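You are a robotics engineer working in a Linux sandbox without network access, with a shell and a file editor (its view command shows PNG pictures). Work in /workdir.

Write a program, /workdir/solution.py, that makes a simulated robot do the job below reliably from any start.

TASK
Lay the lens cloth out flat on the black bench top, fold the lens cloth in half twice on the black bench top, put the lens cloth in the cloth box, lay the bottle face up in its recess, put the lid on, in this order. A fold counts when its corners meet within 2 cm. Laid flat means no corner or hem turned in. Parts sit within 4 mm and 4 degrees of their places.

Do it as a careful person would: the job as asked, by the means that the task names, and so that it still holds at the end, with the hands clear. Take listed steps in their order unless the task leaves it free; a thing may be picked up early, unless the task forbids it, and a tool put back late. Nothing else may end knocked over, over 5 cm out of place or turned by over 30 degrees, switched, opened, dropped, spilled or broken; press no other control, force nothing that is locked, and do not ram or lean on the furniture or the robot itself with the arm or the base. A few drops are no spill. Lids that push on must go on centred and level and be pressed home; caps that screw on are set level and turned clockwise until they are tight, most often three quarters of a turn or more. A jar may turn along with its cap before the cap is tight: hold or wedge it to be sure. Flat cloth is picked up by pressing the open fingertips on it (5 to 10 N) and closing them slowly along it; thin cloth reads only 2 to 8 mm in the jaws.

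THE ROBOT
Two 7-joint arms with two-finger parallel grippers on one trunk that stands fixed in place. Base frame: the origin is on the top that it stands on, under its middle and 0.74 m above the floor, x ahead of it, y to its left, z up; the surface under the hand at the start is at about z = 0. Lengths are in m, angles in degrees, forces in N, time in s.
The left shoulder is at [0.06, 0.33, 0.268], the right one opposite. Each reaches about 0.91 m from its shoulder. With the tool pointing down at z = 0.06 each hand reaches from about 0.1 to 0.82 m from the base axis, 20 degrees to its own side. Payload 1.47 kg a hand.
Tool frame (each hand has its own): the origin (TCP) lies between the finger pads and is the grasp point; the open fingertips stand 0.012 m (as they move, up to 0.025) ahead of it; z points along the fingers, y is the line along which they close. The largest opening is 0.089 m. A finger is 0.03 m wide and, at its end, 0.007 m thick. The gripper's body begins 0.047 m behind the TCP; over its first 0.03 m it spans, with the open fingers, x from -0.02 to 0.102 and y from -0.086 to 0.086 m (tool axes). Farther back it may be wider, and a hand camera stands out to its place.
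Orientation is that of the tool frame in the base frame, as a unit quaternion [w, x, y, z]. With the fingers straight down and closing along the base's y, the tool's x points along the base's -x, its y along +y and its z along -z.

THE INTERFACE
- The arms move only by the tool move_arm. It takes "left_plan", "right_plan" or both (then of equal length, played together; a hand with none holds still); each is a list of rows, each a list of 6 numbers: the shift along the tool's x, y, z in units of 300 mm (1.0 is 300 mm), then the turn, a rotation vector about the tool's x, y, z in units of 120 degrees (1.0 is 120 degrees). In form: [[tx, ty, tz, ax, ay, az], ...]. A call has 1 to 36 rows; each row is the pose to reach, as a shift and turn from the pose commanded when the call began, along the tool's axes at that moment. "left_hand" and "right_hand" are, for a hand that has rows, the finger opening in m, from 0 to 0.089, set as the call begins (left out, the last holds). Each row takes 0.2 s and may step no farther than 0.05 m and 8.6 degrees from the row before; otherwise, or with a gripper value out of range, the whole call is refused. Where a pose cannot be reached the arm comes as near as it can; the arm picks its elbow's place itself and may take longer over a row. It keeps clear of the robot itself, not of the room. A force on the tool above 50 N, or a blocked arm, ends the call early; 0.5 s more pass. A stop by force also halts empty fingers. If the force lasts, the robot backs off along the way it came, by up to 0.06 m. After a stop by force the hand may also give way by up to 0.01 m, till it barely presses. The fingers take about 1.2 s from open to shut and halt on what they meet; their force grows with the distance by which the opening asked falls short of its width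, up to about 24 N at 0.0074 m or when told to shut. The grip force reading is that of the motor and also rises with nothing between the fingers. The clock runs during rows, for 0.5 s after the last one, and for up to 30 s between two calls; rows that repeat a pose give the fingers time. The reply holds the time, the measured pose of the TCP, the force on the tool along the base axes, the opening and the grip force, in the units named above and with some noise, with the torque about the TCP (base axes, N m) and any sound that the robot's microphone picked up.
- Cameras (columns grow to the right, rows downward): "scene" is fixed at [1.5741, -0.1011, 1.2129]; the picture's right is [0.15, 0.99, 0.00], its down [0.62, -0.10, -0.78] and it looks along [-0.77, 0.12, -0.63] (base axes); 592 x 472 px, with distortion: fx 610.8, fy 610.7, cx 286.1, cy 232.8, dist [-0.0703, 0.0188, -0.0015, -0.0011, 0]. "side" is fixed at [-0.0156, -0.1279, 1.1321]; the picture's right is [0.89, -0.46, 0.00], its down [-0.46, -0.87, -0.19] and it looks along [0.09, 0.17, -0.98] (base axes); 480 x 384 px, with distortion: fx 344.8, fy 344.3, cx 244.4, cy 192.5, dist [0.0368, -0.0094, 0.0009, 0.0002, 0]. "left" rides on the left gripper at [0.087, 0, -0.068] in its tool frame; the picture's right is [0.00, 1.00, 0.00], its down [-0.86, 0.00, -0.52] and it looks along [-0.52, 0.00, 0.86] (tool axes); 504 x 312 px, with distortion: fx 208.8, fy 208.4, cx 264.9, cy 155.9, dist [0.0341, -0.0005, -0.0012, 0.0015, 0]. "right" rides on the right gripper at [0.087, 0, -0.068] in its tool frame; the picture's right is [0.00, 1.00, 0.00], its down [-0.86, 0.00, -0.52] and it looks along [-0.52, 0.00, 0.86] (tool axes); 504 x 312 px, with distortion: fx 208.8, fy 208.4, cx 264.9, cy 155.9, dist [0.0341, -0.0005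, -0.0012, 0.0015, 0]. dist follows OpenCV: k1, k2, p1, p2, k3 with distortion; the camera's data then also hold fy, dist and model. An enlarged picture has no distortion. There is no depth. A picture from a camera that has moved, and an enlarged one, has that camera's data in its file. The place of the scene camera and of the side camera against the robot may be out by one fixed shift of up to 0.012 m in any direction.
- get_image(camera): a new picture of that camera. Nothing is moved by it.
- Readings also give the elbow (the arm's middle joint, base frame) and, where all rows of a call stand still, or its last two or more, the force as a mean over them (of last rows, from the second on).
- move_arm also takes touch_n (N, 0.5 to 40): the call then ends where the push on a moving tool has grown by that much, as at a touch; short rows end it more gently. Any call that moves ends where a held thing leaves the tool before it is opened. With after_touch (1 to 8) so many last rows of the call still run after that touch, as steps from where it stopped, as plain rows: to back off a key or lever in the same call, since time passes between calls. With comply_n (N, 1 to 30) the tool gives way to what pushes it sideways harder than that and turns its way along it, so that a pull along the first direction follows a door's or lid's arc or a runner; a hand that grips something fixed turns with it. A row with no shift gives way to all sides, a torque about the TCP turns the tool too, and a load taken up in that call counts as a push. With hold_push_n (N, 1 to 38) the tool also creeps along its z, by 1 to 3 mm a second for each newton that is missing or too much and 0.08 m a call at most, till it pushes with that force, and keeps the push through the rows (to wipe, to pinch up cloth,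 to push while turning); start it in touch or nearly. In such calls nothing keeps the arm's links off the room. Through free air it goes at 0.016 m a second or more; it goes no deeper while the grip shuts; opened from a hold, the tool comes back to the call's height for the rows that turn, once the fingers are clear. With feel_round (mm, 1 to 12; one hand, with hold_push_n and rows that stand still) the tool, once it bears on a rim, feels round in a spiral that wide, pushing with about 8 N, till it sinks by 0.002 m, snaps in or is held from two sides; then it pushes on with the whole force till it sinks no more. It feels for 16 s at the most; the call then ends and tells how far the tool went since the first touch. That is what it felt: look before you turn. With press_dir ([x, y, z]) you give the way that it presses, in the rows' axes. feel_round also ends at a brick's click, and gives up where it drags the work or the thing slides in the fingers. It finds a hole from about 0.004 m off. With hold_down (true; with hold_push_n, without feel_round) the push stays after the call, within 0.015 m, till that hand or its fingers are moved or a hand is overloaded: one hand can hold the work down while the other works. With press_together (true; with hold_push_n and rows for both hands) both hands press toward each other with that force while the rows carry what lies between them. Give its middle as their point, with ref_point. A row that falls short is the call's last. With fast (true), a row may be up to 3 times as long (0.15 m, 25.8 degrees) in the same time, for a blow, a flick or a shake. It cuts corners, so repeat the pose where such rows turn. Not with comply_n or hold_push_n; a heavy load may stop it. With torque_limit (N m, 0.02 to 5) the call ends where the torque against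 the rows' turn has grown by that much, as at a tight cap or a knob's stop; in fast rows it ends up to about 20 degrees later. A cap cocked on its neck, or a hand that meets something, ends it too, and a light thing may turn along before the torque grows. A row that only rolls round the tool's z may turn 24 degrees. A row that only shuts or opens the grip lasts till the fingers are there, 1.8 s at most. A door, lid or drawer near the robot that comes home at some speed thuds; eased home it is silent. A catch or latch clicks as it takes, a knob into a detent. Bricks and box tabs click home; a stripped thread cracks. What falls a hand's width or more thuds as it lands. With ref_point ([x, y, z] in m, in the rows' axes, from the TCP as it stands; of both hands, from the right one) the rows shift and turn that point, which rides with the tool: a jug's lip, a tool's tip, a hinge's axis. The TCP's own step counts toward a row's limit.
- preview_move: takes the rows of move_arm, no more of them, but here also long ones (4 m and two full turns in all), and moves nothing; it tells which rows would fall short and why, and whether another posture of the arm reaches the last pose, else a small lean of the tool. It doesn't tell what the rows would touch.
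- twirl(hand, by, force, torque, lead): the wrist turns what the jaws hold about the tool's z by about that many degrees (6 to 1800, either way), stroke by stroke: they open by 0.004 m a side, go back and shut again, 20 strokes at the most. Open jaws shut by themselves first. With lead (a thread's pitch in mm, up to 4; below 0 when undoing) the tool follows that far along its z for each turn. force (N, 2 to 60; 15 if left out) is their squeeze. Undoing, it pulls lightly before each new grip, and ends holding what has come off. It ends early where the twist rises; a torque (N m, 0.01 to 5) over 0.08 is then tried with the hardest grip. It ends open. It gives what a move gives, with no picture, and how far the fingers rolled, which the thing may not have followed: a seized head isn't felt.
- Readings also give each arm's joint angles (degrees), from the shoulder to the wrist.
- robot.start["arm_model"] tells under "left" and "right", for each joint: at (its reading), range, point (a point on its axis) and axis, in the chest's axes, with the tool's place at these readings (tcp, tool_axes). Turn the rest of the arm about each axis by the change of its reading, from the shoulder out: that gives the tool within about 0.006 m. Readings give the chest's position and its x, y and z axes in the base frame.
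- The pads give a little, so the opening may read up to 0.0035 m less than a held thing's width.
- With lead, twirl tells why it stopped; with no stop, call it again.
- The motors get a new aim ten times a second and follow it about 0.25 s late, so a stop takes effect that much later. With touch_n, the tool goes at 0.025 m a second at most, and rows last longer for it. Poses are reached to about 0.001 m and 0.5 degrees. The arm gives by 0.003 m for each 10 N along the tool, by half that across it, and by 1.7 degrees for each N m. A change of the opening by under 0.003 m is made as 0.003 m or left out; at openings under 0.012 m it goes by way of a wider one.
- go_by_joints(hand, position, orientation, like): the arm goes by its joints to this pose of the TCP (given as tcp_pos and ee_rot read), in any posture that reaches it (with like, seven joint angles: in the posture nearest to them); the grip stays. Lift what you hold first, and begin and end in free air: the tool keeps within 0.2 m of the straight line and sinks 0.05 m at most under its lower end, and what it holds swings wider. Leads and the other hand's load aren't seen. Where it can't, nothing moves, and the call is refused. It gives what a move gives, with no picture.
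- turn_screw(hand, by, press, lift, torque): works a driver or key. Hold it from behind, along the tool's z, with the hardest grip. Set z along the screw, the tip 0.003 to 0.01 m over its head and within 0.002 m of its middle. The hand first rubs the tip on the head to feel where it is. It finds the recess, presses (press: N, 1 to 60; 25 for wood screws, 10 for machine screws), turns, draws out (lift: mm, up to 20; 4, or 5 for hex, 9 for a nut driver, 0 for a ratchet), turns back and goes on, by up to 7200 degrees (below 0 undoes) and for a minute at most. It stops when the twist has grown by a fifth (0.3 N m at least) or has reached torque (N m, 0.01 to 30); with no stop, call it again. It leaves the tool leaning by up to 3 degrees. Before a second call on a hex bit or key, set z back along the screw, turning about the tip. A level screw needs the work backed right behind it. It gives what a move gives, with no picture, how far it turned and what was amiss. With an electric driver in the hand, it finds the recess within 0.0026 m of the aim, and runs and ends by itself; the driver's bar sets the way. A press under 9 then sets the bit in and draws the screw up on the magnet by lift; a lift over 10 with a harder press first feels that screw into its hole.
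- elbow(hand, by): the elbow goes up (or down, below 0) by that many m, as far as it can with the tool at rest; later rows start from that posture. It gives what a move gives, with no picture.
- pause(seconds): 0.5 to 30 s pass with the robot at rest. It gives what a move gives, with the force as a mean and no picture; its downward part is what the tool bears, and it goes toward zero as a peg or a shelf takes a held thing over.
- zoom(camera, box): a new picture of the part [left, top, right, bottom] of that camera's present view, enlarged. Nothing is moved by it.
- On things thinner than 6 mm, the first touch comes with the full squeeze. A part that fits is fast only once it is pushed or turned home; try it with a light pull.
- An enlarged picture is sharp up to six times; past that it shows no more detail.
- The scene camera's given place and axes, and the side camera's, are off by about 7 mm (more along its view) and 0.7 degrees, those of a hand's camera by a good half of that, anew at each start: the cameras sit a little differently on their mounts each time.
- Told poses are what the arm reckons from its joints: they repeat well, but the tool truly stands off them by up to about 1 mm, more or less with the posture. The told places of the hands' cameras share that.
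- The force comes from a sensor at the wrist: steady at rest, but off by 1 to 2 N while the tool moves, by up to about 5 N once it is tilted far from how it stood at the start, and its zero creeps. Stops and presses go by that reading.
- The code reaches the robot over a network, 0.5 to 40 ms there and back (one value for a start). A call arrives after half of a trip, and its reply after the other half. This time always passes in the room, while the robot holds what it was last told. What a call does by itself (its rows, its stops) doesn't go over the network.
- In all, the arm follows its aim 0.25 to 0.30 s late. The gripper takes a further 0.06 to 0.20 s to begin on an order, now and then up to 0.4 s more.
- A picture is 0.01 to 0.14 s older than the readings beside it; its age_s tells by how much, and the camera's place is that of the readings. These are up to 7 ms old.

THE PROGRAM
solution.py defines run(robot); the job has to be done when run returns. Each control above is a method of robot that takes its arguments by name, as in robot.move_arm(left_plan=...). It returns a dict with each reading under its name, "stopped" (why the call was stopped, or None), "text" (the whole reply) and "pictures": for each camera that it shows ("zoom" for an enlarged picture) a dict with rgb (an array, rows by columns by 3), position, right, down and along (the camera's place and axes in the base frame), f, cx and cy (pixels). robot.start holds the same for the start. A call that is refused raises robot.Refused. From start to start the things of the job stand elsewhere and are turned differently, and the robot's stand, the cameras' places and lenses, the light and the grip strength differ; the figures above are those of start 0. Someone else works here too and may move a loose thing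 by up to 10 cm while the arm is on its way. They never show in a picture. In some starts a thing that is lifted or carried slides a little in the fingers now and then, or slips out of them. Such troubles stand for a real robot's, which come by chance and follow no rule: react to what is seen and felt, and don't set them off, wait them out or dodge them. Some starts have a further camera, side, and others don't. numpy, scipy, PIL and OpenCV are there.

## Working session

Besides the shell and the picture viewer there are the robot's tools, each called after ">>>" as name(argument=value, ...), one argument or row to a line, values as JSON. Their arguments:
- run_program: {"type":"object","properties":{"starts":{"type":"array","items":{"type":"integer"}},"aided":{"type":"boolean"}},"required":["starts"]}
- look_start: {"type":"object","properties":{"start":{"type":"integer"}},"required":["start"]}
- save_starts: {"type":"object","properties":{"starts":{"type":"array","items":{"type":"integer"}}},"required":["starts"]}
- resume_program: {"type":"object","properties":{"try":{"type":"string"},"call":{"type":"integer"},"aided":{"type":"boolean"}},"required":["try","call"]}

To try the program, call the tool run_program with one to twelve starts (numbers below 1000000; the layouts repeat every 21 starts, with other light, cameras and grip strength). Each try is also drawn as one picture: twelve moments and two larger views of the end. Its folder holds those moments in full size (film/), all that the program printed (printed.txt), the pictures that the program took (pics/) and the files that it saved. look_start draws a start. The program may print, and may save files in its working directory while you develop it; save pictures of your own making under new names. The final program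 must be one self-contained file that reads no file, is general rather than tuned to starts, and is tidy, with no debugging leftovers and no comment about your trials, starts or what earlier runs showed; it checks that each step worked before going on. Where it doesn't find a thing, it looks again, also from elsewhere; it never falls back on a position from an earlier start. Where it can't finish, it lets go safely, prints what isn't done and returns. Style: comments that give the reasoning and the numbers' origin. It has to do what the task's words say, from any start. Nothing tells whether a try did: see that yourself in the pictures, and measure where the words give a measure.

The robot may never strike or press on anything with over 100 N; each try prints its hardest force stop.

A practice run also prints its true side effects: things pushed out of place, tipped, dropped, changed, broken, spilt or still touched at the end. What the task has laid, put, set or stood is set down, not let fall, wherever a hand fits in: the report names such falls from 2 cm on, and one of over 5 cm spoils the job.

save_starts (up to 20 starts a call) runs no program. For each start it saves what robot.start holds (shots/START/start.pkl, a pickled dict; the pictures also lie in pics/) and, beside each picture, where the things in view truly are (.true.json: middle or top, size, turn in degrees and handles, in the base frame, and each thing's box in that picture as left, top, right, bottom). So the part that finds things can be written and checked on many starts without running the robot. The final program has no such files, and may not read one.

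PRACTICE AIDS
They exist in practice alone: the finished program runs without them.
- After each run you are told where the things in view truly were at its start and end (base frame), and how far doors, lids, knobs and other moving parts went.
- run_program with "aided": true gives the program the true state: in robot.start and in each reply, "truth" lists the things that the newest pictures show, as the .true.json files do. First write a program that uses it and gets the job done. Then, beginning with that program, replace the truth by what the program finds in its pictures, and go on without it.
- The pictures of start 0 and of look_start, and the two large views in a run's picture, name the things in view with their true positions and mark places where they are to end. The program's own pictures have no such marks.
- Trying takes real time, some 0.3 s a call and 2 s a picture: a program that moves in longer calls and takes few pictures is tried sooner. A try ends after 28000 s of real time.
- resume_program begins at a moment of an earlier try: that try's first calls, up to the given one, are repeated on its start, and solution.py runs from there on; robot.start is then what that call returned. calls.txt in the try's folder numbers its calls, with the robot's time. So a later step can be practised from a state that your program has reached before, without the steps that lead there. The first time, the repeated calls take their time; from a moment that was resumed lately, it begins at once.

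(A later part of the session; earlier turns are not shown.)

```bash
cd /workdir && wc -l src/*.py dev/*.py | tail -80 && cat src/10_geometry.py src/20_arm.py
```

```text
    29 dev/c5.py
    13 dev/c6.py
    57 dev/common.py
    11 dev/crop.py
    86 dev/devlog.py
     6 dev/ed.py
    61 dev/exp.py
    57 dev/exp2.py
    12 dev/exp3.py
    18 dev/exp4.py
     6 dev/exp5.py
    22 dev/exp6.py
    29 dev/f1.py
   111 dev/f2.py
    11 dev/f3.py
    11 dev/f4.py
    55 dev/fake.py
    21 dev/full.py
    29 dev/g1.py
    22 dev/k2.py
    43 dev/kin.py
    13 dev/lib6.py
    21 dev/lib7.py
    24 dev/lib8.py
    82 dev/lib9.py
    16 dev/mont.py
     9 dev/near.py
    17 dev/off.py
   153 dev/old_fold.py
     6 dev/r1.py
    12 dev/r2.py
    16 dev/r3.py
     9 dev/t1.py
    16 dev/t10.py
    18 dev/t11.py
     9 dev/t12.py
     2 dev/t13.py
    14 dev/t14.py
    20 dev/t15.py
    12 dev/t16.py
    15 dev/t17.py
    15 dev/t18.py
    14 dev/t19.py
    12 dev/t2.py
     8 dev/t20.py
    10 dev/t21.py
    15 dev/t22.py
     8 dev/t23.py
    11 dev/t24.py
    16 dev/t25.py
    12 dev/t26.py
    17 dev/t27.py
    14 dev/t28.py
    11 dev/t29.py
     9 dev/t3.py
    10 dev/t30.py
    14 dev/t31.py
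    11 dev/t32.py
    21 dev/t33.py
    18 dev/t34.py
    10 dev/t35.py
    13 dev/t36.py
    18 dev/t37.py
    10 dev/t38.py
    17 dev/t39.py
    15 dev/t4.py
    11 dev/t40.py
    15 dev/t41.py
    18 dev/t42.py
    16 dev/t43.py
    17 dev/t44.py
    25 dev/t45.py
     9 dev/t46.py
    12 dev/t5.py
    12 dev/t6.py
     4 dev/t7.py
    15 dev/t8.py
     9 dev/t9.py
    52 dev/vis0.py
  4038 total
import copy
from collections import Counter, namedtuple
from contextlib import contextmanager, suppress
from itertools import islice, permutations, product

import cv2
import numpy as np
from scipy.ndimage import gaussian_filter1d, minimum_filter1d
from scipy.optimize import least_squares
from scipy.spatial.transform import Rotation as Rot

HANDS = ("left", "right")
SIDE = {"left": 1, "right": -1}
TIPS_DOWN = 0.026  # how far the ends of the shut fingers stand ahead of the TCP


class Trouble(Exception):
    """A step did not go as meant; the caller looks again and starts it anew."""


class Barred(Trouble):
    """An arm cannot go that way; it has touched nothing."""


class Slip(Trouble):
    """A held thing has left the fingers."""


# ----------------------------------------------------------------- geometry
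def unit(v):
    v = np.asarray(v, float)
    return v / max(np.linalg.norm(v), 1e-12)


def dist(a, b):
    return float(np.linalg.norm(np.subtract(a, b)))


def towards(deg):
    return np.array([np.cos(np.radians(deg)), np.sin(np.radians(deg))])


def bearing(v):
    return float(np.degrees(np.arctan2(v[1], v[0])))


def wrap(deg, period=360):
    return (deg + period / 2) % period - period / 2


def left_of(v):
    return np.array([-v[1], v[0]])


def other(hand):
    return "left" if hand == "right" else "right"


def pose(xy, z, yaw=0.0, lean=(0.0, 0.0)):
    """A hand pose [x, y, z, yaw, lean x, lean y]. The fingers point down, the camera
    (tool +x) stands out towards yaw, and the wrist leans by |lean| degrees along lean.
    Unlike quaternions these numbers can be blended without crossing the wrist's stop."""
    return np.array([xy[0], xy[1], z, yaw, lean[0], lean[1]], float)


def tilts(leans):
    """The rotation that makes an upright hand lean so; for one lean or an array of them."""
    return Rot.from_rotvec(leans @ np.array([[0, 1, 0], [-1, 0, 0]]), degrees=True)


def rotation(q):
    return tilts(q[4:]) * Rot.from_euler("xz", [180, q[3]], degrees=True)


def pose_of(position, rot):
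    up = -rot.apply([0, 0, 1])
    lean = unit(up[:2]) * np.degrees(np.arctan2(np.hypot(up[0], up[1]), up[2]))
    upright = tilts(-lean) * rot
    return np.r_[position, bearing(upright.apply([1, 0, 0])), lean]


def tip_pose(xy, z, yaw, lean=(0.0, 0.0)):
    """The pose that puts the ends of the shut fingers there."""
    q = pose(xy, z, yaw, lean)
    q[:3] -= rotation(q).apply([0, 0, TIPS_DOWN])
    return q


def raised(q, z):
    return np.r_[q[:2], z, q[3:]]


def shifted(q, by):
    return np.r_[q[:2] + by, q[2:]]


def moved(q, old, new):
    """The pose q, taken along with a thing from one frame (x, y, yaw) to another."""
    turn = new[2] - old[2]
    spin = np.c_[towards(turn), towards(turn + 90)]
    return np.r_[new[:2] + spin @ (q[:2] - old[:2]), q[2], q[3] + turn, spin @ q[4:]]


def outside(points, frame, length, width, rounding=0.0):
    """How far points lie outside a rectangle with that frame (x, y, yaw); below 0 inside."""
    local = np.abs((points - frame[:2]) @ np.c_[towards(frame[2]), towards(frame[2] + 90)])
    over = local - np.array([length, width]) / 2 + rounding
    return np.linalg.norm(np.maximum(over, 0), axis=1) + np.minimum(over.max(axis=1), 0) - rounding


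def corners_of(frame, length, width):
    along, across = towards(frame[2]) * length / 2, towards(frame[2] + 90) * width / 2
    return frame[:2] + np.array([along + across, -along + across, -along - across, along - across])


def apart(frame, size, other_frame, other_size):
    """How far the edge of one rectangle stays outside another."""
    ring = corners_of(frame, *size[:2])
    edge = np.vstack([np.linspace(ring[i - 1], ring[i], 15) for i in range(4)])
    return outside(edge, other_frame, *other_size[:2]).min()


# --------------------------------------------------------------------- arms
# The wall stands right behind the bench, whose back edge is at x = -0.18; the robot's
# pole stands on the origin.
WALL_X = -0.17
BENCH_FRONT = 0.515
POLE_RADIUS = 0.04
ARM_GAP = 0.012
# The hand as balls (x, y, z, radius in the tool frame): fingers, linkage, body, wrist, camera.
HAND_BALLS = np.array([[0, 0, 0, .03], [0, .04, -.055, .035], [0, -.04, -.055, .035],
                       [0, 0, -.10, .058], [0, 0, -.17, .048], [0, 0, -.247, .052],
                       [.087, 0, -.068, .028]])
CAMERA = np.array([0.087, 0, -0.068])  # the hand camera in the tool frame, and its right, down, along
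CAMERA_AXES = np.array([[0, 1, 0], [-0.857, 0, -0.516], [-0.516, 0, 0.857]])
# How far the upper arm may lean back, in degrees. The first that clears the wall is used.
BACK_LIMITS = (28, 20, 40, 12, 4)
LEANS = np.array([(x, y) for x in range(-42, 43, 3) for y in range(-42, 43, 3) if np.hypot(x, y) <= 42], float)
PARK = {h: pose((0.42, 0.45 * SIDE[h]), 0.26) for h in HANDS}


def touch_height(q, opening):
    """The TCP's height at which the lowest corner of a fingertip meets the bench."""
    corners = [[x, y * (opening / 2 + 0.005), 0.026] for x in (-0.012, 0.012) for y in (-1, 1)]
    return -rotation(q).apply(corners)[:, 2].min()


def gap_between(a, b):
    """The least gap between two sets of balls."""
    return (np.linalg.norm(a[:, None, :3] - b[None, :, :3], axis=2) - a[:, None, 3] - b[None, :, 3]).min()


class Arm:
    """One arm's kinematics. The controller keeps the arms neither off the wall nor safely
    off each other, so every move is played through on this model first."""

    def __init__(self, hand, model, chest):
        self.hand = hand
        self.at = np.array(model["at"])
        self.limits = np.array(model["range"])
        self.points = np.array(model["point"]) + chest
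        self.axes = np.array([unit(a) for a in model["axis"]])
        self.tcp = np.array(model["tcp"]) + chest
        self.tool = np.array(model["tool_axes"]).T
        self.shoulder = self.points[0]
        self.upper = dist(self.points[3], self.points[1])
        self.fore = dist(self.points[4], self.points[3])
        self.hand_length = (self.tcp - self.points[5]) @ self.tool[:, 2]
        self.wrist_offset = dist(self.tcp - self.hand_length * self.tool[:, 2], self.points[5])
        # the elbow joint sits beside the upper arm's axis, by this angle
        self.elbow_skew = np.degrees(np.arctan2(dist(self.points[3], self.points[2]),
                                                dist(self.points[2], self.points[1])))

    def forward(self, joints):
        turns = Rot.from_rotvec(self.axes * np.radians(joints - self.at)[:, None]).as_matrix()
        rot, shift, points, axes = np.eye(3), np.zeros(3), [], []
        for point, axis, turn in zip(self.points, self.axes, turns):
            points.append(rot @ point + shift)
            axes.append(rot @ axis)
            shift = shift + rot @ (point - turn @ point)
            rot = rot @ turn
        return rot @ self.tcp + shift, rot @ self.tool, np.array(points), np.array(axes)

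    def follow(self, joints, q):
        """The joints after a short step to q: the controller takes the least joint motion."""
        goal = rotation(q).as_matrix()
        for _ in range(3):
            tcp, rot, points, axes = self.forward(joints)
            miss = np.r_[q[:3] - tcp, Rot.from_matrix(goal @ rot.T).as_rotvec()]
            jac = np.vstack([np.cross(axes, tcp - points).T, axes.T])
            joints = joints + np.degrees(jac.T @ np.linalg.solve(jac @ jac.T + 1e-5 * np.eye(6), miss))
        return joints

    def posture(self, q):
        """The joints for q with the elbow up and the wrist unwound."""
        joints = np.array([-SIDE[self.hand] * self.heading(q), -10, 0, 115, 0, 70, 0])
        tcp, rot = self.forward(joints)[:2]
        start, goal = pose_of(tcp, Rot.from_matrix(rot)), np.r_[q[:3], self.yaw_near(q, q[3]), q[4:]]
        start[3] = self.yaw_near(start, start[3])
        for t in np.linspace(0.2, 1, 5):
            joints = self.follow(joints, start + (goal - start) * t)
        return joints

    def balls(self, joints):
        """Column, upper arm, elbow housings, forearm and hand, as balls."""
        tcp, rot, points, axes = self.forward(joints)
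        top, elbow, wrist = points[2], points[3], points[4]
        arm = ([np.r_[self.shoulder - [0, 0, z], .07] for z in (0, .08, .16, .24)]
               + [np.r_[self.shoulder + (top - self.shoulder) * t, .06] for t in (.33, .67, 1)]
               + [np.r_[elbow + side * axes[3], .055] for side in (-.06, .06)]
               + [np.r_[elbow + (wrist - elbow) * t, .06] for t in (.2, .4, .6, .8, 1)])
        return np.vstack([arm, np.c_[tcp + HAND_BALLS[:, :3] @ rot.T, HAND_BALLS[:, 3]]])

    def room(self, joints):
        """The arm's gap to the wall and the pole, the hand's to the arm's own column, and the
        wrist's and the camera's to the bench."""
        balls = self.balls(joints)
        gaps = np.minimum(balls[:, 0] - WALL_X, np.hypot(balls[:, 0], balls[:, 1]) - POLE_RADIUS) - balls[:, 3]
        above = np.hypot(np.maximum(balls[-3:, 0] - BENCH_FRONT, 0), np.maximum(balls[-3:, 2], 0)) - balls[-3:, 3]
        return min(gaps.min(), gap_between(balls[:4], balls[-len(HAND_BALLS):]), above.min())

    def heading(self, xy):
        return bearing(np.asarray(xy)[:2] - self.shoulder[:2])

    def radius(self, xy):
        return dist(np.asarray(xy)[:2], self.shoulder[:2])

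    def yaw_near(self, xy, yaw, period=360):
        """The wrist is at mid-range with the camera pointing away from the shoulder."""
        return self.heading(xy) + wrap(yaw - self.heading(xy), period)

    def strain(self, tcp, leans, back_limit=BACK_LIMITS[0]):
        """How far the arm is from an easy posture with each of these leans (0: easy): it must
        be neither stretched, nor folded shut (the elbow's stop is at a span of 0.134), nor
        lean far back, unless it faces sideways, where the wall is not behind it."""
        up = tilts(leans).apply([0, 0, 1])
        flange = tcp + self.hand_length * up - self.shoulder
        out = flange * [1, 1, 0]
        across = out - np.sum(up * out, axis=1)[:, None] * up
        wrist = flange - self.wrist_offset * across / np.linalg.norm(across, axis=1)[:, None]
        span = np.linalg.norm(wrist, axis=1)
        ahead = np.sum(wrist * out, axis=1) / np.linalg.norm(out, axis=1)
        opening = np.arccos(np.clip((self.upper ** 2 + span ** 2 - self.fore ** 2) / (2 * self.upper * span), -1, 1))
        back = np.degrees(np.arctan2(wrist[:, 2], ahead) + opening) - 90 + self.elbow_skew
        back -= 0.5 * np.maximum(np.abs(np.degrees(np.arctan2(out[:, 1], out[:, 0]))) - 40, 0)
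        return (np.maximum(span - (self.upper + self.fore - 0.022), 0) + np.maximum(0.146 - span, 0)
                + np.maximum(back - back_limit, 0) * 0.005)

    def eased(self, q, back_limit=BACK_LIMITS[0]):
        """q with the least further lean, to or from the shoulder, that makes it an easy pose."""
        extra = np.array(sorted(np.arange(-50, 50.5, 0.5), key=abs))
        leans = q[4:] + extra[:, None] * towards(self.heading(q))
        return np.r_[q[:4], leans[np.argmin(self.strain(q[:3], leans, back_limit))]]


class Arms:
    """Checked motion of both arms."""

    def __init__(self, robot):
        self.robot = robot
        self.now = robot.start
        chest = np.array(robot.start["chest position"])
        self.arm = {h: Arm(h, robot.start["arm_model"][h], chest) for h in HANDS}
        self.things = {}  # {thing: frame} of what the hands must keep clear of
        self.shut = dict.fromkeys(HANDS, False)
        self.rehearsing = False

    def can(self, action, *args):
        """Whether all moves of that action are free. It is played on the model alone."""
        before = self.now, self.rehearsing
        self.rehearsing = True
        try:
            action(*args)
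            return True
        except Trouble:
            return False
        finally:
            self.now, self.rehearsing = before

    @contextmanager
    def working_on(self, *things):
        """Lets the hands come close to these things."""
        frames = {thing: self.things.pop(thing) for thing in things}
        try:
            yield frames
        finally:
            self.things.update(frames)

    def _imagine(self, joints):
        self.now = dict(self.now)
        for h, angles in joints.items():
            tcp, rot = self.arm[h].forward(angles)[:2]
            self.now.update({h + "_tcp_pos": tcp, h + "_joint angles": angles,
                             h + "_ee_rot": np.roll(Rot.from_matrix(rot).as_quat(), 1)})

    def frame(self, hand):
        w, x, y, z = self.now[hand + "_ee_rot"]
        return np.array(self.now[hand + "_tcp_pos"]), Rot.from_quat([x, y, z, w])

    def at(self, hand):
        q = pose_of(*self.frame(hand))
        q[3] = self.arm[hand].yaw_near(q, q[3])
        return q

    def joints(self, hand):
        return np.array(self.now[hand + "_joint angles"], float)

    def opening(self, hand):
        return self.now[hand + "_gripper_width"]

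    def _rows(self, ways, step, turn, back_limit):
        """Poses, one per row, along the straight ways of one or both hands, in step."""
        fine = {h: [self.at(h)] for h in ways}
        for leg in zip(*ways.values()):
            goals = {h: np.r_[q[:3], self.arm[h].yaw_near(q, q[3]), q[4:]] for h, q in zip(ways, leg)}
            starts = {h: fine[h][-1] for h in ways}
            count = max(max(dist(goals[h][:3], starts[h][:3]) / step, dist(goals[h][3:], starts[h][3:]) / turn)
                        for h in ways)
            count = max(1, int(np.ceil(count)))
            for h in ways:
                fine[h] += [starts[h] + (goals[h] - starts[h]) * (i + 1) / count for i in range(count)]
        if back_limit is None:
            return {h: fine[h][1:] for h in ways}
        fine = {h: fine[h][:1] + [self.arm[h].eased(q, back_limit) for q in fine[h][1:]] for h in ways}
        rows = {h: [] for h in ways}
        for i in range(1, len(next(iter(fine.values())))):
            parts = max(1, int(np.ceil(max(dist(fine[h][i][3:], fine[h][i - 1][3:]) for h in ways) / turn - 1e-6)))
            for h in ways:
                rows[h] += [fine[h][i - 1] + (fine[h][i] - fine[h][i - 1]) * (k + 1) / parts for k in range(parts)]
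        return rows

    def gap(self, joints):
        """The gap between the arms with these joints; an arm that is not named stays as it is."""
        return gap_between(*(self.arm[h].balls(joints[h] if h in joints else self.joints(h)) for h in HANDS))

    def room(self, hand, joints):
        """The arm's gap to all that stands about."""
        balls = self.arm[hand].balls(joints)[-len(HAND_BALLS):]
        gaps = [np.hypot(np.maximum(outside(balls[:, :2], frame, *thing.size[:2]), 0),
                         np.maximum(balls[:, 2] - thing.size[2], 0)) - balls[:, 3] for thing, frame in self.things.items()]
        return np.r_[(self.arm[hand].room(joints), *gaps)].min()

    def _objection(self, course):
        """What speaks against this course ({hand: joints} for each moment), or None. A move out
        of a tight place is fine as long as it makes nothing worse."""
        slack = 0 if self.rehearsing else 1  # a rehearsal is stricter, since the arms follow the model only roughly
        least_gap = min(ARM_GAP + 0.004 * (1 - slack), self.gap({}) - 0.002)
        least_room = {h: min(0.004 * (1 - slack), self.room(h, self.joints(h)) - 0.003) for h in HANDS}
        for joints in course:
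            for h, angles in joints.items():
                arm = self.arm[h]
                if (angles < arm.limits[:, 0] - 3 * slack).any() or (angles > arm.limits[:, 1] + 3 * slack).any():
                    return f"the {h} arm cannot reach that way"
                if self.room(h, angles) < least_room[h]:
                    return f"the {h} arm has no room that way"
            if self.gap(joints) < least_gap:
                return "the arms would meet"
        return None

    def _course(self, rows):
        joints = {h: self.joints(h) for h in rows}
        for row in zip(*rows.values()):
            joints = {h: self.arm[h].follow(joints[h], q) for h, q in zip(rows, row)}
            yield joints

    def _play(self, rows, options, patience=2):
        plans = {}
        for h in rows:
            origin, rot = self.frame(h)
            plans[h + "_plan"] = [[*(rot.inv().apply(q[:3] - origin) / 0.3),
                                   *((rot.inv() * rotation(q)).as_rotvec(degrees=True) / 120)] for q in rows[h]]
        try:
            self.now = self.robot.move_arm(**plans, **options)
        except self.robot.Refused as refusal:
            raise Barred(str(refusal)) from None
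        stopped = self.now["stopped"]
        if stopped and "held thing" in stopped:
            if self.shut["left" if "left hand" in stopped else "right"] or not patience:
                raise Slip(stopped)
            # Open fingers that spring back from the bench are taken for a loss: the move goes on.
            misses = [np.abs(np.array(rows[h]) - self.at(h)) @ [1, 1, 1, .005, .005, .005] for h in rows]
            return self._play({h: r[np.argmin(sum(misses)):] for h, r in rows.items()}, options, patience - 1)
        if stopped and "as much as was asked" not in stopped:
            raise Trouble(stopped)
        if not stopped and "out of reach" in self.now["text"]:
            for h in rows:
                if dist(self.at(h)[:3], rows[h][-1][:3]) > 0.008:
                    raise Barred(f"the {h} hand fell short of its goal")
        return bool(stopped)

    def move(self, ways, grip=None, step=0.045, fast=False, exact=False, rest=0, **options):
        """Moves the hands through their waypoints ({hand: pose or list of poses}).
        exact: no lean is added to spare the arm. rest: so many further rows stand still at the
        end. Returns whether a touch that was asked for ended the move."""
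        ways = {h: np.atleast_2d(way) for h, way in ways.items()}
        # a row may step 0.05 m and 8.6 degrees, a fast row three times that
        step, turn = (0.10, 20) if fast else (step, 7.5)
        for back_limit in (None,) if exact else BACK_LIMITS:
            rows = self._rows(ways, step, turn, back_limit)
            course = list(self._course(rows))
            objection = self._objection(course)
            if objection is None:
                break
        else:
            raise Barred(objection)
        if self.rehearsing:
            self._imagine(course[-1])
            return False
        rows = {h: r + r[-1:] * rest for h, r in rows.items()}
        if fast:
            options["fast"] = True
        if grip is not None:
            options.update({h + "_hand": grip for h in ways})
            self.shut.update(dict.fromkeys(ways, grip == 0))
        for first in range(0, len(next(iter(rows.values()))), 36):
            if self._play({h: r[first:first + 36] for h, r in rows.items()}, options):
                return True
        return False

    def grip(self, hands, opening, **options):
        self.move({h: self.at(h) for h in hands}, grip=opening, exact=True, **options)

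    def rise(self, hands, z, **options):
        if any(self.at(h)[2] < z - 0.003 for h in hands):
            self.move({h: raised(self.at(h), max(z, self.at(h)[2])) for h in hands}, **options)

    def hop(self, hand, q):
        """Takes a free hand to q by its joints. That swings it round its shoulder, and undoes the
        drift of elbow and wrist that straight moves bring. If the direct way is barred, it goes by
        way of a pose farther out."""
        self.rise([hand], 0.10, fast=True)
        arm, goal = self.arm[hand], self.arm[hand].posture(q)
        detours = [pose(arm.shoulder[:2] + 0.36 * towards(heading), z, heading)
                   for heading in sorted((-65, -35, 0, 35, 65), key=lambda h: abs(h - arm.heading(q))) for z in (0.16, 0.3)]
        objection, refusals = None, 0
        for way in [[]] + [[detour] for detour in detours]:
            stops = [self.joints(hand)] + [arm.posture(via) for via in way] + [goal]
            course = np.vstack([np.linspace(a, b, 2 + int(np.abs(b - a).max() / 8))[1:] for a, b in zip(stops, stops[1:])])
            if min(arm.forward(joints)[0][2] for joints in course) < min(q[2], 0.10) - 0.015:
                continue
            objection = self._objection({hand: joints} for joints in course)
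            if objection is None:
                objection = self._by_joints(hand, way + [q], stops[1:])
                if objection is None:
                    return
                refusals += 1
                if refusals == 2:
                    break
        raise Barred(objection or f"the {hand} hand would sweep the bench")

    def _by_joints(self, hand, way, postures):
        """Returns the controller's objection, if it has one."""
        if self.rehearsing:
            return self._imagine({hand: postures[-1]})
        for q, joints in zip(way, postures):
            x, y, z, w = rotation(q).as_quat()
            try:
                self.now = self.robot.go_by_joints(hand=hand, position=list(q[:3]), orientation=[w, x, y, z], like=list(joints))
            except self.robot.Refused as refusal:
                return str(refusal)
            if self.now["stopped"]:
                raise Trouble(self.now["stopped"])
        return None

    def elbow_up(self, hand):
        """Where the upper arm has drifted back towards the wall, brings it upright with the hand at rest."""
        _, tilt, twist = self.joints(hand)[:3]
        if tilt > -20 or abs(twist) < 10:
            return
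        if abs(twist) > 80:
            raise Trouble(f"the {hand} elbow would go round the wrong way")
        if self.rehearsing:
            self._imagine({hand: self.arm[hand].posture(self.at(hand))})
        else:
            self.now = self.robot.elbow(hand=hand, by=0.1)

    def park(self, *hands):
        for hand in hands:
            if dist(self.at(hand)[:3], PARK[hand][:3]) > 0.02:
                self.hop(hand, PARK[hand])

    def suits(self, hand, q, margin=0.008):
        """Whether that pose is easy for the arm and leaves it room."""
        arm = self.arm[hand]
        if arm.strain(q[:3], q[None, 4:])[0] > 0 or abs(wrap(q[3] - arm.heading(q))) > 150:
            return False
        joints = arm.posture(q)
        return self.room(hand, joints) > margin and self.gap({hand: joints}) > ARM_GAP + margin

    def _cheapest(self, hand, poses, costs):
        easy = np.flatnonzero(self.arm[hand].strain(poses[:, :3], poses[:, 4:]) == 0)
        for i in easy[np.argsort(costs[easy])][:300]:
            if self.suits(hand, poses[i]):
                return poses[i]
        raise Barred(f"the {hand} hand has no room at {np.round(poses[:, :2].mean(axis=0), 2)}")

    def grasp_pose(self, hand, xy, yaw):
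        """A pose with the fingertips on the bench at xy. If the hand has to lean, it does so mainly
        about the line of closing, so that both fingertips stay at one height."""
        poses = np.array([tip_pose(xy, -0.003, self.arm[hand].yaw_near(xy, yaw), lean) for lean in LEANS])
        return self._cheapest(hand, poses, np.hypot(LEANS @ towards(yaw), 4 * LEANS @ towards(yaw + 90)))

    def view_pose(self, hand, xy, height, yaws):
        """A pose whose camera, at that height, looks steeply down at xy. The fingers fill the
        picture's lower part, so xy is put 9 degrees above its middle: 22 off the tool's axis."""
        poses, costs = [], []
        leans = LEANS[(LEANS % 6 == 0).all(axis=1)]
        for rank, yaw in enumerate(yaws):
            rots = tilts(leans) * rotation(pose(xy, 0, yaw))
            rays = rots.apply([-np.sin(np.radians(22)), 0, np.cos(np.radians(22))])
            tcps = np.r_[xy, 0] + rays * height / rays[:, 2:] - rots.apply(CAMERA)
            slant = np.degrees(np.arccos(-rays[:, 2]))
            poses.append(np.c_[tcps, np.full(len(leans), yaw), leans][slant < 55])
            costs.append((slant + 0.7 * np.linalg.norm(leans, axis=1) + 4 * rank)[slant < 55])
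        return self._cheapest(hand, np.vstack(poses), np.concatenate(costs))
```

```bash
cd /workdir && cat src/30_sight.py src/40_cloth.py
```

```text
# -------------------------------------------------------------------- sight
# The colour tests compare channels with each other, so they hold in any light.
def is_yellow(r, g, b):
    return (np.minimum(r, g) - b > 0.3 * np.maximum(r, g) + 6) & (g > 0.68 * r) & (g < 1.25 * r)


def is_blue(r, g, b):
    return (b - r > 0.24 * b + 5) & (b > 1.02 * g) & (g > r)


def is_green(r, g, b):
    return (g - r > 0.14 * g + 6) & (g > 1.03 * b)


class View:
    """An undistorted picture and the place it was taken from."""

    def __init__(self, picture, cast=1.0):
        self.rgb = cv2.GaussianBlur((picture["rgb"] / cast).astype(np.float32), (0, 0), 0.8)
        self.position = np.array(picture["position"])
        self.axes = np.array([picture["right"], picture["down"], picture["along"]])
        self.f, self.middle = picture["f"], np.array([picture["cx"], picture["cy"]])
        # where a thing's outline is not its own: along the frame, and at the fingers
        self.blind = np.ones(self.rgb.shape[:2], np.uint8)
        self.blind[3:-3, 3:-3] = 0

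    def remounted(self, error):
        """This view with the camera shifted and turned (m, rad, along its own axes)."""
        view = copy.copy(self)
        view.position = self.position + error[:3] @ self.axes
        view.axes = Rot.from_rotvec(error[3:]).as_matrix().T @ self.axes
        return view

    def pixels(self, points):
        rays = (np.asarray(points) - self.position) @ self.axes.T
        return self.middle + self.f * rays[..., :2] / np.maximum(rays[..., 2:], 1e-3)

    def on_plane(self, pixels, z):
        rays = np.c_[(pixels - self.middle) / self.f, np.ones(len(pixels))] @ self.axes
        return self.position[:2] + rays[:, :2] * (z - self.position[2]) / np.minimum(rays[:, 2:], -0.05)

    def colours(self, pixels):
        pixels = pixels.astype(np.float32)
        return cv2.remap(self.rgb, pixels[..., 0], pixels[..., 1], cv2.INTER_LINEAR, borderMode=cv2.BORDER_REPLICATE)

    def sample(self, frame, along, across, z):
        """The colours, as (r, g, b), on a grid of points given in a thing's frame."""
        u, v = np.meshgrid(along, across, indexing="ij")
        xy = frame[:2] + u[..., None] * towards(frame[2]) + v[..., None] * towards(frame[2] + 90)
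        return np.moveaxis(self.colours(self.pixels(np.dstack([xy, np.full(u.shape, z)]))), 2, 0)

    def patches(self, colour, z, least):
        """The patches of that colour with at least that area at the height z, largest first, as
        (area, outline in pixels, which of these pixels are truly the patch's edge)."""
        mask = colour(*np.moveaxis(self.rgb, 2, 0)).astype(np.uint8)
        found = []
        for contour in cv2.findContours(mask, cv2.RETR_EXTERNAL, cv2.CHAIN_APPROX_NONE)[0]:
            edge = contour[:, 0]
            area = cv2.contourArea(self.on_plane(edge, z).astype(np.float32))
            if area >= least and len(edge) >= 12:
                found.append((area, self._sharpened(edge), self.blind[edge[:, 1], edge[:, 0]] == 0))
        return sorted(found, key=lambda patch: -patch[0])

    def _sharpened(self, edge):
        """Moves each pixel of an outline across it, to where the colour changes fastest."""
        normals = (np.roll(edge, -3, axis=0) - np.roll(edge, 3, axis=0))[:, ::-1] * [1, -1]
        normals = normals / np.maximum(np.linalg.norm(normals, axis=1, keepdims=True), 1)
        steps = np.arange(-3, 3.1, 0.5)
        profiles = self.colours(edge[:, None] + steps[:, None] * normals[:, None])
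        weights = np.sum(np.diff(profiles, axis=1) ** 2, axis=2) ** 2 + 1e-6
        return edge + normals * (weights @ (steps[1:] - 0.25) / weights.sum(axis=1))[:, None]


Sight = namedtuple("Sight", "frame lift edge")
FEW_PIXELS = 70  # across a patch that is too small to be measured


class Thing:
    """A rigid thing. It is found by a coloured part that is an upright rectangular block.
    A frame is (x, y, yaw), with yaw along the length."""
    name = colour = length = width = bottom = top = None
    size = None      # length, width and height of the whole thing
    rounding = 0.0
    seat = (0.0, 0, 0.0)
    close_up = 0.35  # the camera's height for a measurement

    def misses(self, view, edge, frame, lift=0.0):
        """By how much the rays through these edge pixels miss the block's outline."""
        return np.min([outside(view.on_plane(edge, z + lift), frame, self.length, self.width, self.rounding)
                       for z in np.linspace(self.bottom, self.top, 3)], axis=0)

    def _fit(self, view, edge, lift):
        """Fits x, y, yaw and lift; the lift shows in how large the block looks, if it fills enough pixels."""
        held = 0.04 if np.ptp(edge, axis=0).max() > FEW_PIXELS else 2.0
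        middle, _, yaw = cv2.minAreaRect(view.on_plane(edge, self.top + lift).astype(np.float32))
        bounds = [-np.inf] * 3 + [-0.025], [np.inf] * 3 + [0.085]
        fits = []
        for turn in (0, 90):
            x = np.r_[middle, yaw + turn, lift]
            for scale in (0.05 * self.width, 0.015 * self.width):
                fit = least_squares(lambda x: np.r_[self.misses(view, edge, x[:3], x[3]), held * (x[3] - lift)], x,
                                    loss="cauchy", f_scale=scale, x_scale=[0.001, 0.001, 0.5, 0.002], bounds=bounds)
                x = fit.x
            fits.append(fit)
        return min(fits, key=lambda f: f.cost)

    def spot(self, view, lift=0.0):
        """A sight of the thing, or None if the view does not show it. It is expected to stand
        that much above the bench."""
        full = self.length * self.width
        for area, edge, true in view.patches(self.colour, self.top + lift, 0.35 * full):
            # a block's outline is convex: dents in it come from glare, or from things in front
            hull = cv2.convexHull(edge.astype(np.float32))
            true = true & [cv2.pointPolygonTest(hull, tuple(pixel), True) < 3 for pixel in edge]
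            if area < 2 * full and true.mean() > 0.3:
                edge = edge[true][::1 + true.sum() // 300]
                fit = self._fit(view, edge, lift)
                if np.mean(np.abs(fit.fun) < 0.04 * self.width + 0.002) > 0.65:
                    frame = self.recognise(view, fit.x[:3], fit.x[3])
                    if frame is not None:
                        return Sight(frame, fit.x[3], edge)
        return None

    def glimpse(self, view):
        """Where in a wide view the thing may be, as (frame, lift). A patch of its colour that is too
        small to be told is worth a closer look as well."""
        seen = self.spot(view)
        if seen is not None:
            return seen[:2]
        full = self.length * self.width
        for area, edge, _ in view.patches(self.colour, self.top, 0.25 * full):
            middle = view.on_plane(edge, self.top).mean(axis=0)
            if area < 2.5 * full and np.ptp(edge, axis=0).max() < FEW_PIXELS and WALL_X < middle[0] < BENCH_FRONT:
                return np.r_[middle, 0], 0.0
        return None, 0.0

    def recognise(self, view, block, lift):
        """The thing's frame, given its block's, or None if that block is something else."""
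        raise NotImplementedError


# The kit's sizes are as measured on it.
class Box(Thing):
    """Its yaw points from the bottle's end, which holds dark foam, to the cloth's end."""
    name, colour = "box", staticmethod(is_blue)
    length, width, bottom, top, rounding = 0.28, 0.21, 0.0, 0.05, 0.005
    size = (0.28, 0.21, 0.05)

    def recognise(self, view, block, lift):
        for frame in (block, block + [0, 0, 180]):
            r, g, b = view.sample(frame, np.linspace(-0.11, -0.08, 5), [-0.08, -0.07, 0.07, 0.08], 0.02)
            if np.mean(~is_blue(r, g, b) & ~is_yellow(r, g, b)) > 0.5:
                return np.r_[frame[:2], wrap(frame[2])]
        return None


class Lid(Thing):
    """A plate on a low lip, with a dark knob in its middle."""
    name, colour = "lid", staticmethod(is_blue)
    length, width, bottom, top = 0.284, 0.214, 0.008, 0.012
    size = (0.284, 0.214, 0.012)
    # It is held by the knob: that is so thick, the fingertips stay so high, and the hand may be so turned.
    thickness, tips_at, turns = 0.034, 0.015, (0, 90, 180, 270)
    # Its seat: so far along the box, so turned against it, and so high (the box's height less the lip).
    seat = (0.0, 0, 0.042)
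    seated_within = 0.002  # with one side of its lip on the box's rim it stands 4 mm high
    spare_in_box = 0.02

    def recognise(self, view, block, lift):
        knob = is_blue(*view.sample(block, [-0.004, 0.004], [-0.004, 0.004], 0.034 + lift))
        plate = is_blue(*view.sample(block, [-0.1, -0.08, 0.08, 0.1], [-0.07, 0.07], self.top + lift))
        return block if knob.mean() < 0.5 and plate.mean() > 0.7 else None


class Bottle(Thing):
    """Found by its green label. Its yaw points to the cap."""
    name, colour = "bottle", staticmethod(is_green)
    length, width, bottom, top = 0.050, 0.022, 0.028, 0.028
    size = (0.108, 0.034, 0.028)
    thickness, tips_at, turns = 0.034, 0.008, (0, 180)
    seat = (-0.100, 90, 0.004)
    seated_within = 0.004  # with one end on the foam it stands 7 mm high
    spare_in_box = 0.007   # the box's walls leave the fingers no more
    close_up = 0.24
    label_offset = 0.016  # from the label's middle to the bottle's

    def recognise(self, view, block, lift):
        z = self.top + lift
        rim = view.sample(block, [-0.031, 0.031], [-0.006, 0.006], z)
        if np.median(rim[0]) < 1.3 * view.sample(block, [-0.022, 0.022], [-0.009, 0.009], z)[0].mean():
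            return None  # no white body round it

        def cap_ahead(frame):
            # The label reads towards the cap, and its lower line is the longer one. Also the
            # cap is darker than the bench.
            ends = np.r_[np.linspace(-0.02, -0.013, 8), np.linspace(0.013, 0.02, 8)]
            line = view.sample(frame, ends, np.linspace(-0.006, -0.002, 5), z)[0].mean()
            cap = view.sample(frame, np.linspace(0.048, 0.064, 5), np.linspace(-0.008, 0.008, 5), 0.02 + lift).mean()
            return np.log(line + 1) - 0.3 * np.log(cap + 1)

        frame = max((block, block + [0, 0, 180]), key=cap_ahead)
        return np.r_[frame[:2] + self.label_offset * towards(frame[2]), wrap(frame[2])]


BOX, LID, BOTTLE = Box(), Lid(), Bottle()
COMPARTMENT = 0.038  # how far along the box the middle of the cloth's compartment lies
# Where the hands look when they search; each view shows some 0.3 m round its place.
SEARCH = {"left": [(0.3, 0.36), (0.3, 0.05), (0.25, 0.58), (0.15, 0.1)],
          "right": [(0.3, -0.36), (0.17, -0.13), (0.17, -0.54), (0.35, 0.0)]}


class Eyes:
    """Takes pictures with the hands' cameras and corrects for how these truly sit."""

    def __init__(self, arms):
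        self.arms = arms
        self.lens = {h: arms.robot.get_image(camera=h)["pictures"][h] for h in HANDS}
        self.cast = {h: self._cast(self.lens[h]["rgb"]) for h in HANDS}
        self.error = {h: np.zeros(6) for h in HANDS}

    @staticmethod
    def _cast(rgb):
        """The camera's colour cast, from the bench top, which is the commonest dark grey."""
        pixels = rgb.reshape(-1, 3).astype(float)
        light = pixels.max(axis=1)
        grey = np.median(pixels[(light > 35) & (light < 130) & (np.ptp(pixels, axis=1) < 0.25 * light)], axis=0)
        return grey / grey.mean() * [1.015, 1, 0.985]  # the bench itself is slightly bluish

    def snap(self, hand, point=None, radius=None):
        """A picture, enlarged to the ball of that radius round the point if one is given."""
        lens = self.lens[hand]
        size = np.array(lens["rgb"].shape[1::-1])
        tcp, rot = self.arms.frame(hand)
        box = np.r_[0, 0, size]
        if point is not None:
            ray = CAMERA_AXES @ (rot.inv().apply(point - tcp) - CAMERA)
            middle = np.clip([lens["cx"], lens["cy"]] + lens["f"] * ray[:2] / ray[2], 0, size)
            half = max(lens["f"] * radius / ray[2], 20)
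            box = np.r_[np.maximum(middle - half, 0), np.minimum(middle + half, size)]
        picture = self.arms.robot.zoom(camera=hand, box=[int(v) for v in box])["pictures"]["zoom"]
        view = View(picture, self.cast[hand]).remounted(self.error[hand])
        gap = self.arms.opening(hand) / 2
        tip = 0.028 - 0.28 * gap  # the fingers draw back as they open
        for side in (-1, 1):
            corners = [[x, side * (gap + y), z] for x in (-0.019, 0.019)
                       for y, z in ((-0.004, tip), (0.012, tip), (-0.004, -0.04), (0.04, -0.04))]
            hull = cv2.convexHull(view.pixels(tcp + rot.apply(corners)).astype(np.int32))
            cv2.fillConvexPoly(view.blind, hull, 1)
        return view

    def look(self, hand, xy, height, radius, *yaws):
        """Brings the hand's camera over xy, with one of these yaws if any are given, and takes a picture."""
        arms = self.arms
        yaws = yaws or arms.arm[hand].heading(xy) + np.array([0, -45, 45, -90, 90])

        def approach(higher):
            q = arms.view_pose(hand, xy, height + higher, yaws)
            if dist(arms.at(hand), q) > 0.01:
                arms.hop(hand, q)

        for higher in (0, 0.07, 0.14, 0.21):
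            with suppress(Barred):  # the controller may object where the model does not
                if arms.can(approach, higher):
                    approach(higher)
                    break
        else:
            approach(0)
        if arms.opening(hand) < 0.085:
            arms.grip([hand], 0.089)
        return None if arms.rehearsing else self.snap(hand, np.r_[xy, 0], radius)

    def find(self, hand, thing, guess=None, lift=0.0):
        """A sight of the thing from close by. Where it is not at the guess, the hand looks over
        its part of the bench from several places."""
        for place in [None] + SEARCH[hand]:
            try:
                if place is not None:
                    guess, lift = thing.glimpse(self.look(hand, np.array(place), 0.42, 0.3))
                for _ in range(3 if guess is not None else 0):
                    # Turned sideways the hand can look straight down, so that the box does not show under its lid.
                    yaws = self.arms.arm[hand].heading(guess) + np.array([-90, 90]) if lift > 0.03 else []
                    seen = thing.spot(self.look(hand, guess[:2], thing.close_up + lift, 0.55 * thing.length + 0.06, *yaws), lift)
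                    if seen is None:
                        break
                    if dist(seen.frame[:2], guess[:2]) < 0.03:
                        return seen
                    guess, lift = seen[:2]
            except Trouble as trouble:
                print(f"looking for the {thing.name}: {trouble}")
        raise Trouble(f"the {thing.name} is not to be seen")

    def calibrate(self, hand, thing, frame):
        """Each camera sits some 4 mm and half a degree off its told place. A thing of known size,
        seen from three sides, shows by how much: only the true mount makes the views agree."""
        heading = np.clip(self.arms.arm[hand].heading(frame), -30, 30)
        self.error[hand] = np.zeros(6)
        sights = []
        for turn, height in ((-75, 0.35), (0, 0.30), (75, 0.35)):
            view = self.look(hand, frame[:2], height, 0.21, heading + turn)
            seen = thing.spot(view)
            if seen is None:
                raise Trouble(f"the {thing.name} was not seen from all sides")
            sights.append((view, seen.edge))

        def misses(x):
            return np.concatenate([thing.misses(view.remounted(x[:6]), edge, x[6:]) for view, edge in sights])

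        def costs(x, scale):
            # stray pixels saturate; all edges together count as 30 readings good to 0.5 mm
            edges = scale * np.arctan(misses(x) / scale)
            return np.r_[edges / 0.0005 * np.sqrt(30 / len(edges)), x[:3] / [0.004, 0.004, 0.008], x[3:6] / np.radians(0.4)]

        x = np.r_[np.zeros(6), frame]
        for scale in (0.015, 0.004, 0.001):
            x = least_squares(costs, x, args=(scale,), x_scale=[.001] * 3 + [.003] * 3 + [.001, .001, .5]).x
        if np.mean(np.abs(misses(x)) < 0.002) < 0.8:
            raise Trouble(f"the views of the {thing.name} disagree")
        self.error[hand] = x[:6]
        return x[6:]


# -------------------------------------------------------------------- cloth
CLOTH = 0.315  # the length of a hem


class Outline:
    """The cloth's outline on the bench, anticlockwise, with a point for each millimetre.
    Folds inside it hardly show, so all judgements go by the outline alone."""

    def __init__(self, view, z=0.002):
        patches = view.patches(is_yellow, z, 0.0006)
        if not patches:
            raise Trouble("the cloth is not in view")
        self.area, edge, true = patches[0]
        self.eye = view.position
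        ring = view.on_plane(edge, z)
        if cv2.contourArea(ring.astype(np.float32), True) < 0:
            ring, true = ring[::-1], true[::-1]
        ring = gaussian_filter1d(ring, 1, axis=0, mode="wrap")
        way = np.r_[0, np.cumsum(np.linalg.norm(np.roll(ring, -1, axis=0) - ring, axis=1))][:-1]
        marks = np.arange(0, way[-1], 0.001)
        self.points = np.c_[np.interp(marks, way, ring[:, 0]), np.interp(marks, way, ring[:, 1])]
        self.true = np.interp(marks, way, true) > 0.5
        self.middle = (self.points.min(axis=0) + self.points.max(axis=0)) / 2
        self.share = self.area / CLOTH ** 2

    def bends(self, reach=25):
        """For each point the inner angle and its bisector, judged over so many mm to each side."""
        back, on = (np.roll(self.points, k, axis=0) - self.points for k in (reach, -reach))
        onward = np.degrees(np.arctan2(on[:, 1], on[:, 0]))
        angles = (np.degrees(np.arctan2(back[:, 1], back[:, 0])) - onward) % 360
        return angles, wrap(onward + angles / 2)

    def tip(self, index):
        angles, inward = self.bends()
        return Tip(self.points[index], inward[index], angles[index])

    def nearest(self, xy):
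        return self.points[np.argmin(np.linalg.norm(self.points - xy, axis=1))]

    def farthest(self, direction, near):
        """The tip that reaches farthest that way within 4 cm of near; on a plain edge, the nearest point."""
        away = np.linalg.norm(self.points - near, axis=1)
        return self.tip(int(np.argmax(self.points @ towards(direction) - 0.25 * away - (away > 0.04) - ~self.true)))

    def tips(self, widest=135):
        """The outline's tips, in order."""
        angles = self.bends()[0]
        sharpest = minimum_filter1d(angles, 61, mode="wrap")
        return [self.tip(i) for i in np.flatnonzero((angles == sharpest) & (angles < widest) & self.true)]

    def fit(self, length, width):
        """How well the outline fits a piece of about that size. Old creases shorten the cloth and skew it
        a little, so each of the four sides is fitted by itself, starting from the best rectangle."""
        middle, (a, b), yaw = cv2.minAreaRect(self.points.astype(np.float32))
        on_bench = self.true & (self.points[:, 0] < BENCH_FRONT - 0.004)
        if (~on_bench).sum() > 100:  # a part hangs over the edge
            middle = (self.points[:, 0].min() + width / 2, middle[1])
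        edge = self.points[on_bench if on_bench.sum() > 100 else slice(None)][::3]
        frame = least_squares(lambda f: outside(edge, f, length, width), np.r_[middle, yaw + 90 * (a < b)],
                              loss="soft_l1", f_scale=0.003, x_scale=[.001, .001, .5]).x
        rectangle = corners_of(frame, length, width)

        def misses(corners):
            return np.max([(a - edge) @ left_of(unit(b - a)) for a, b in zip(corners, np.roll(corners, -1, axis=0))], axis=0)

        corners = least_squares(lambda x: np.r_[misses(x.reshape(4, 2)), 0.3 * (x - rectangle.ravel())], rectangle.ravel(),
                                loss="cauchy", f_scale=0.002, x_scale=0.001).x.reshape(4, 2)
        sides = np.linalg.norm(corners - np.roll(corners, -1, axis=0), axis=1)
        return Fit(frame, corners, np.abs(misses(corners)).max(), np.array([dist(self.nearest(c), c) for c in corners]),
                   sides - [length, width, length, width])


Tip = namedtuple("Tip", "xy inward angle")
# stray: how far the outline leaves the sides; gaps: how far it stays from each corner; excess: by how much each side is too long
Fit = namedtuple("Fit", "frame corners stray gaps excess")
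```

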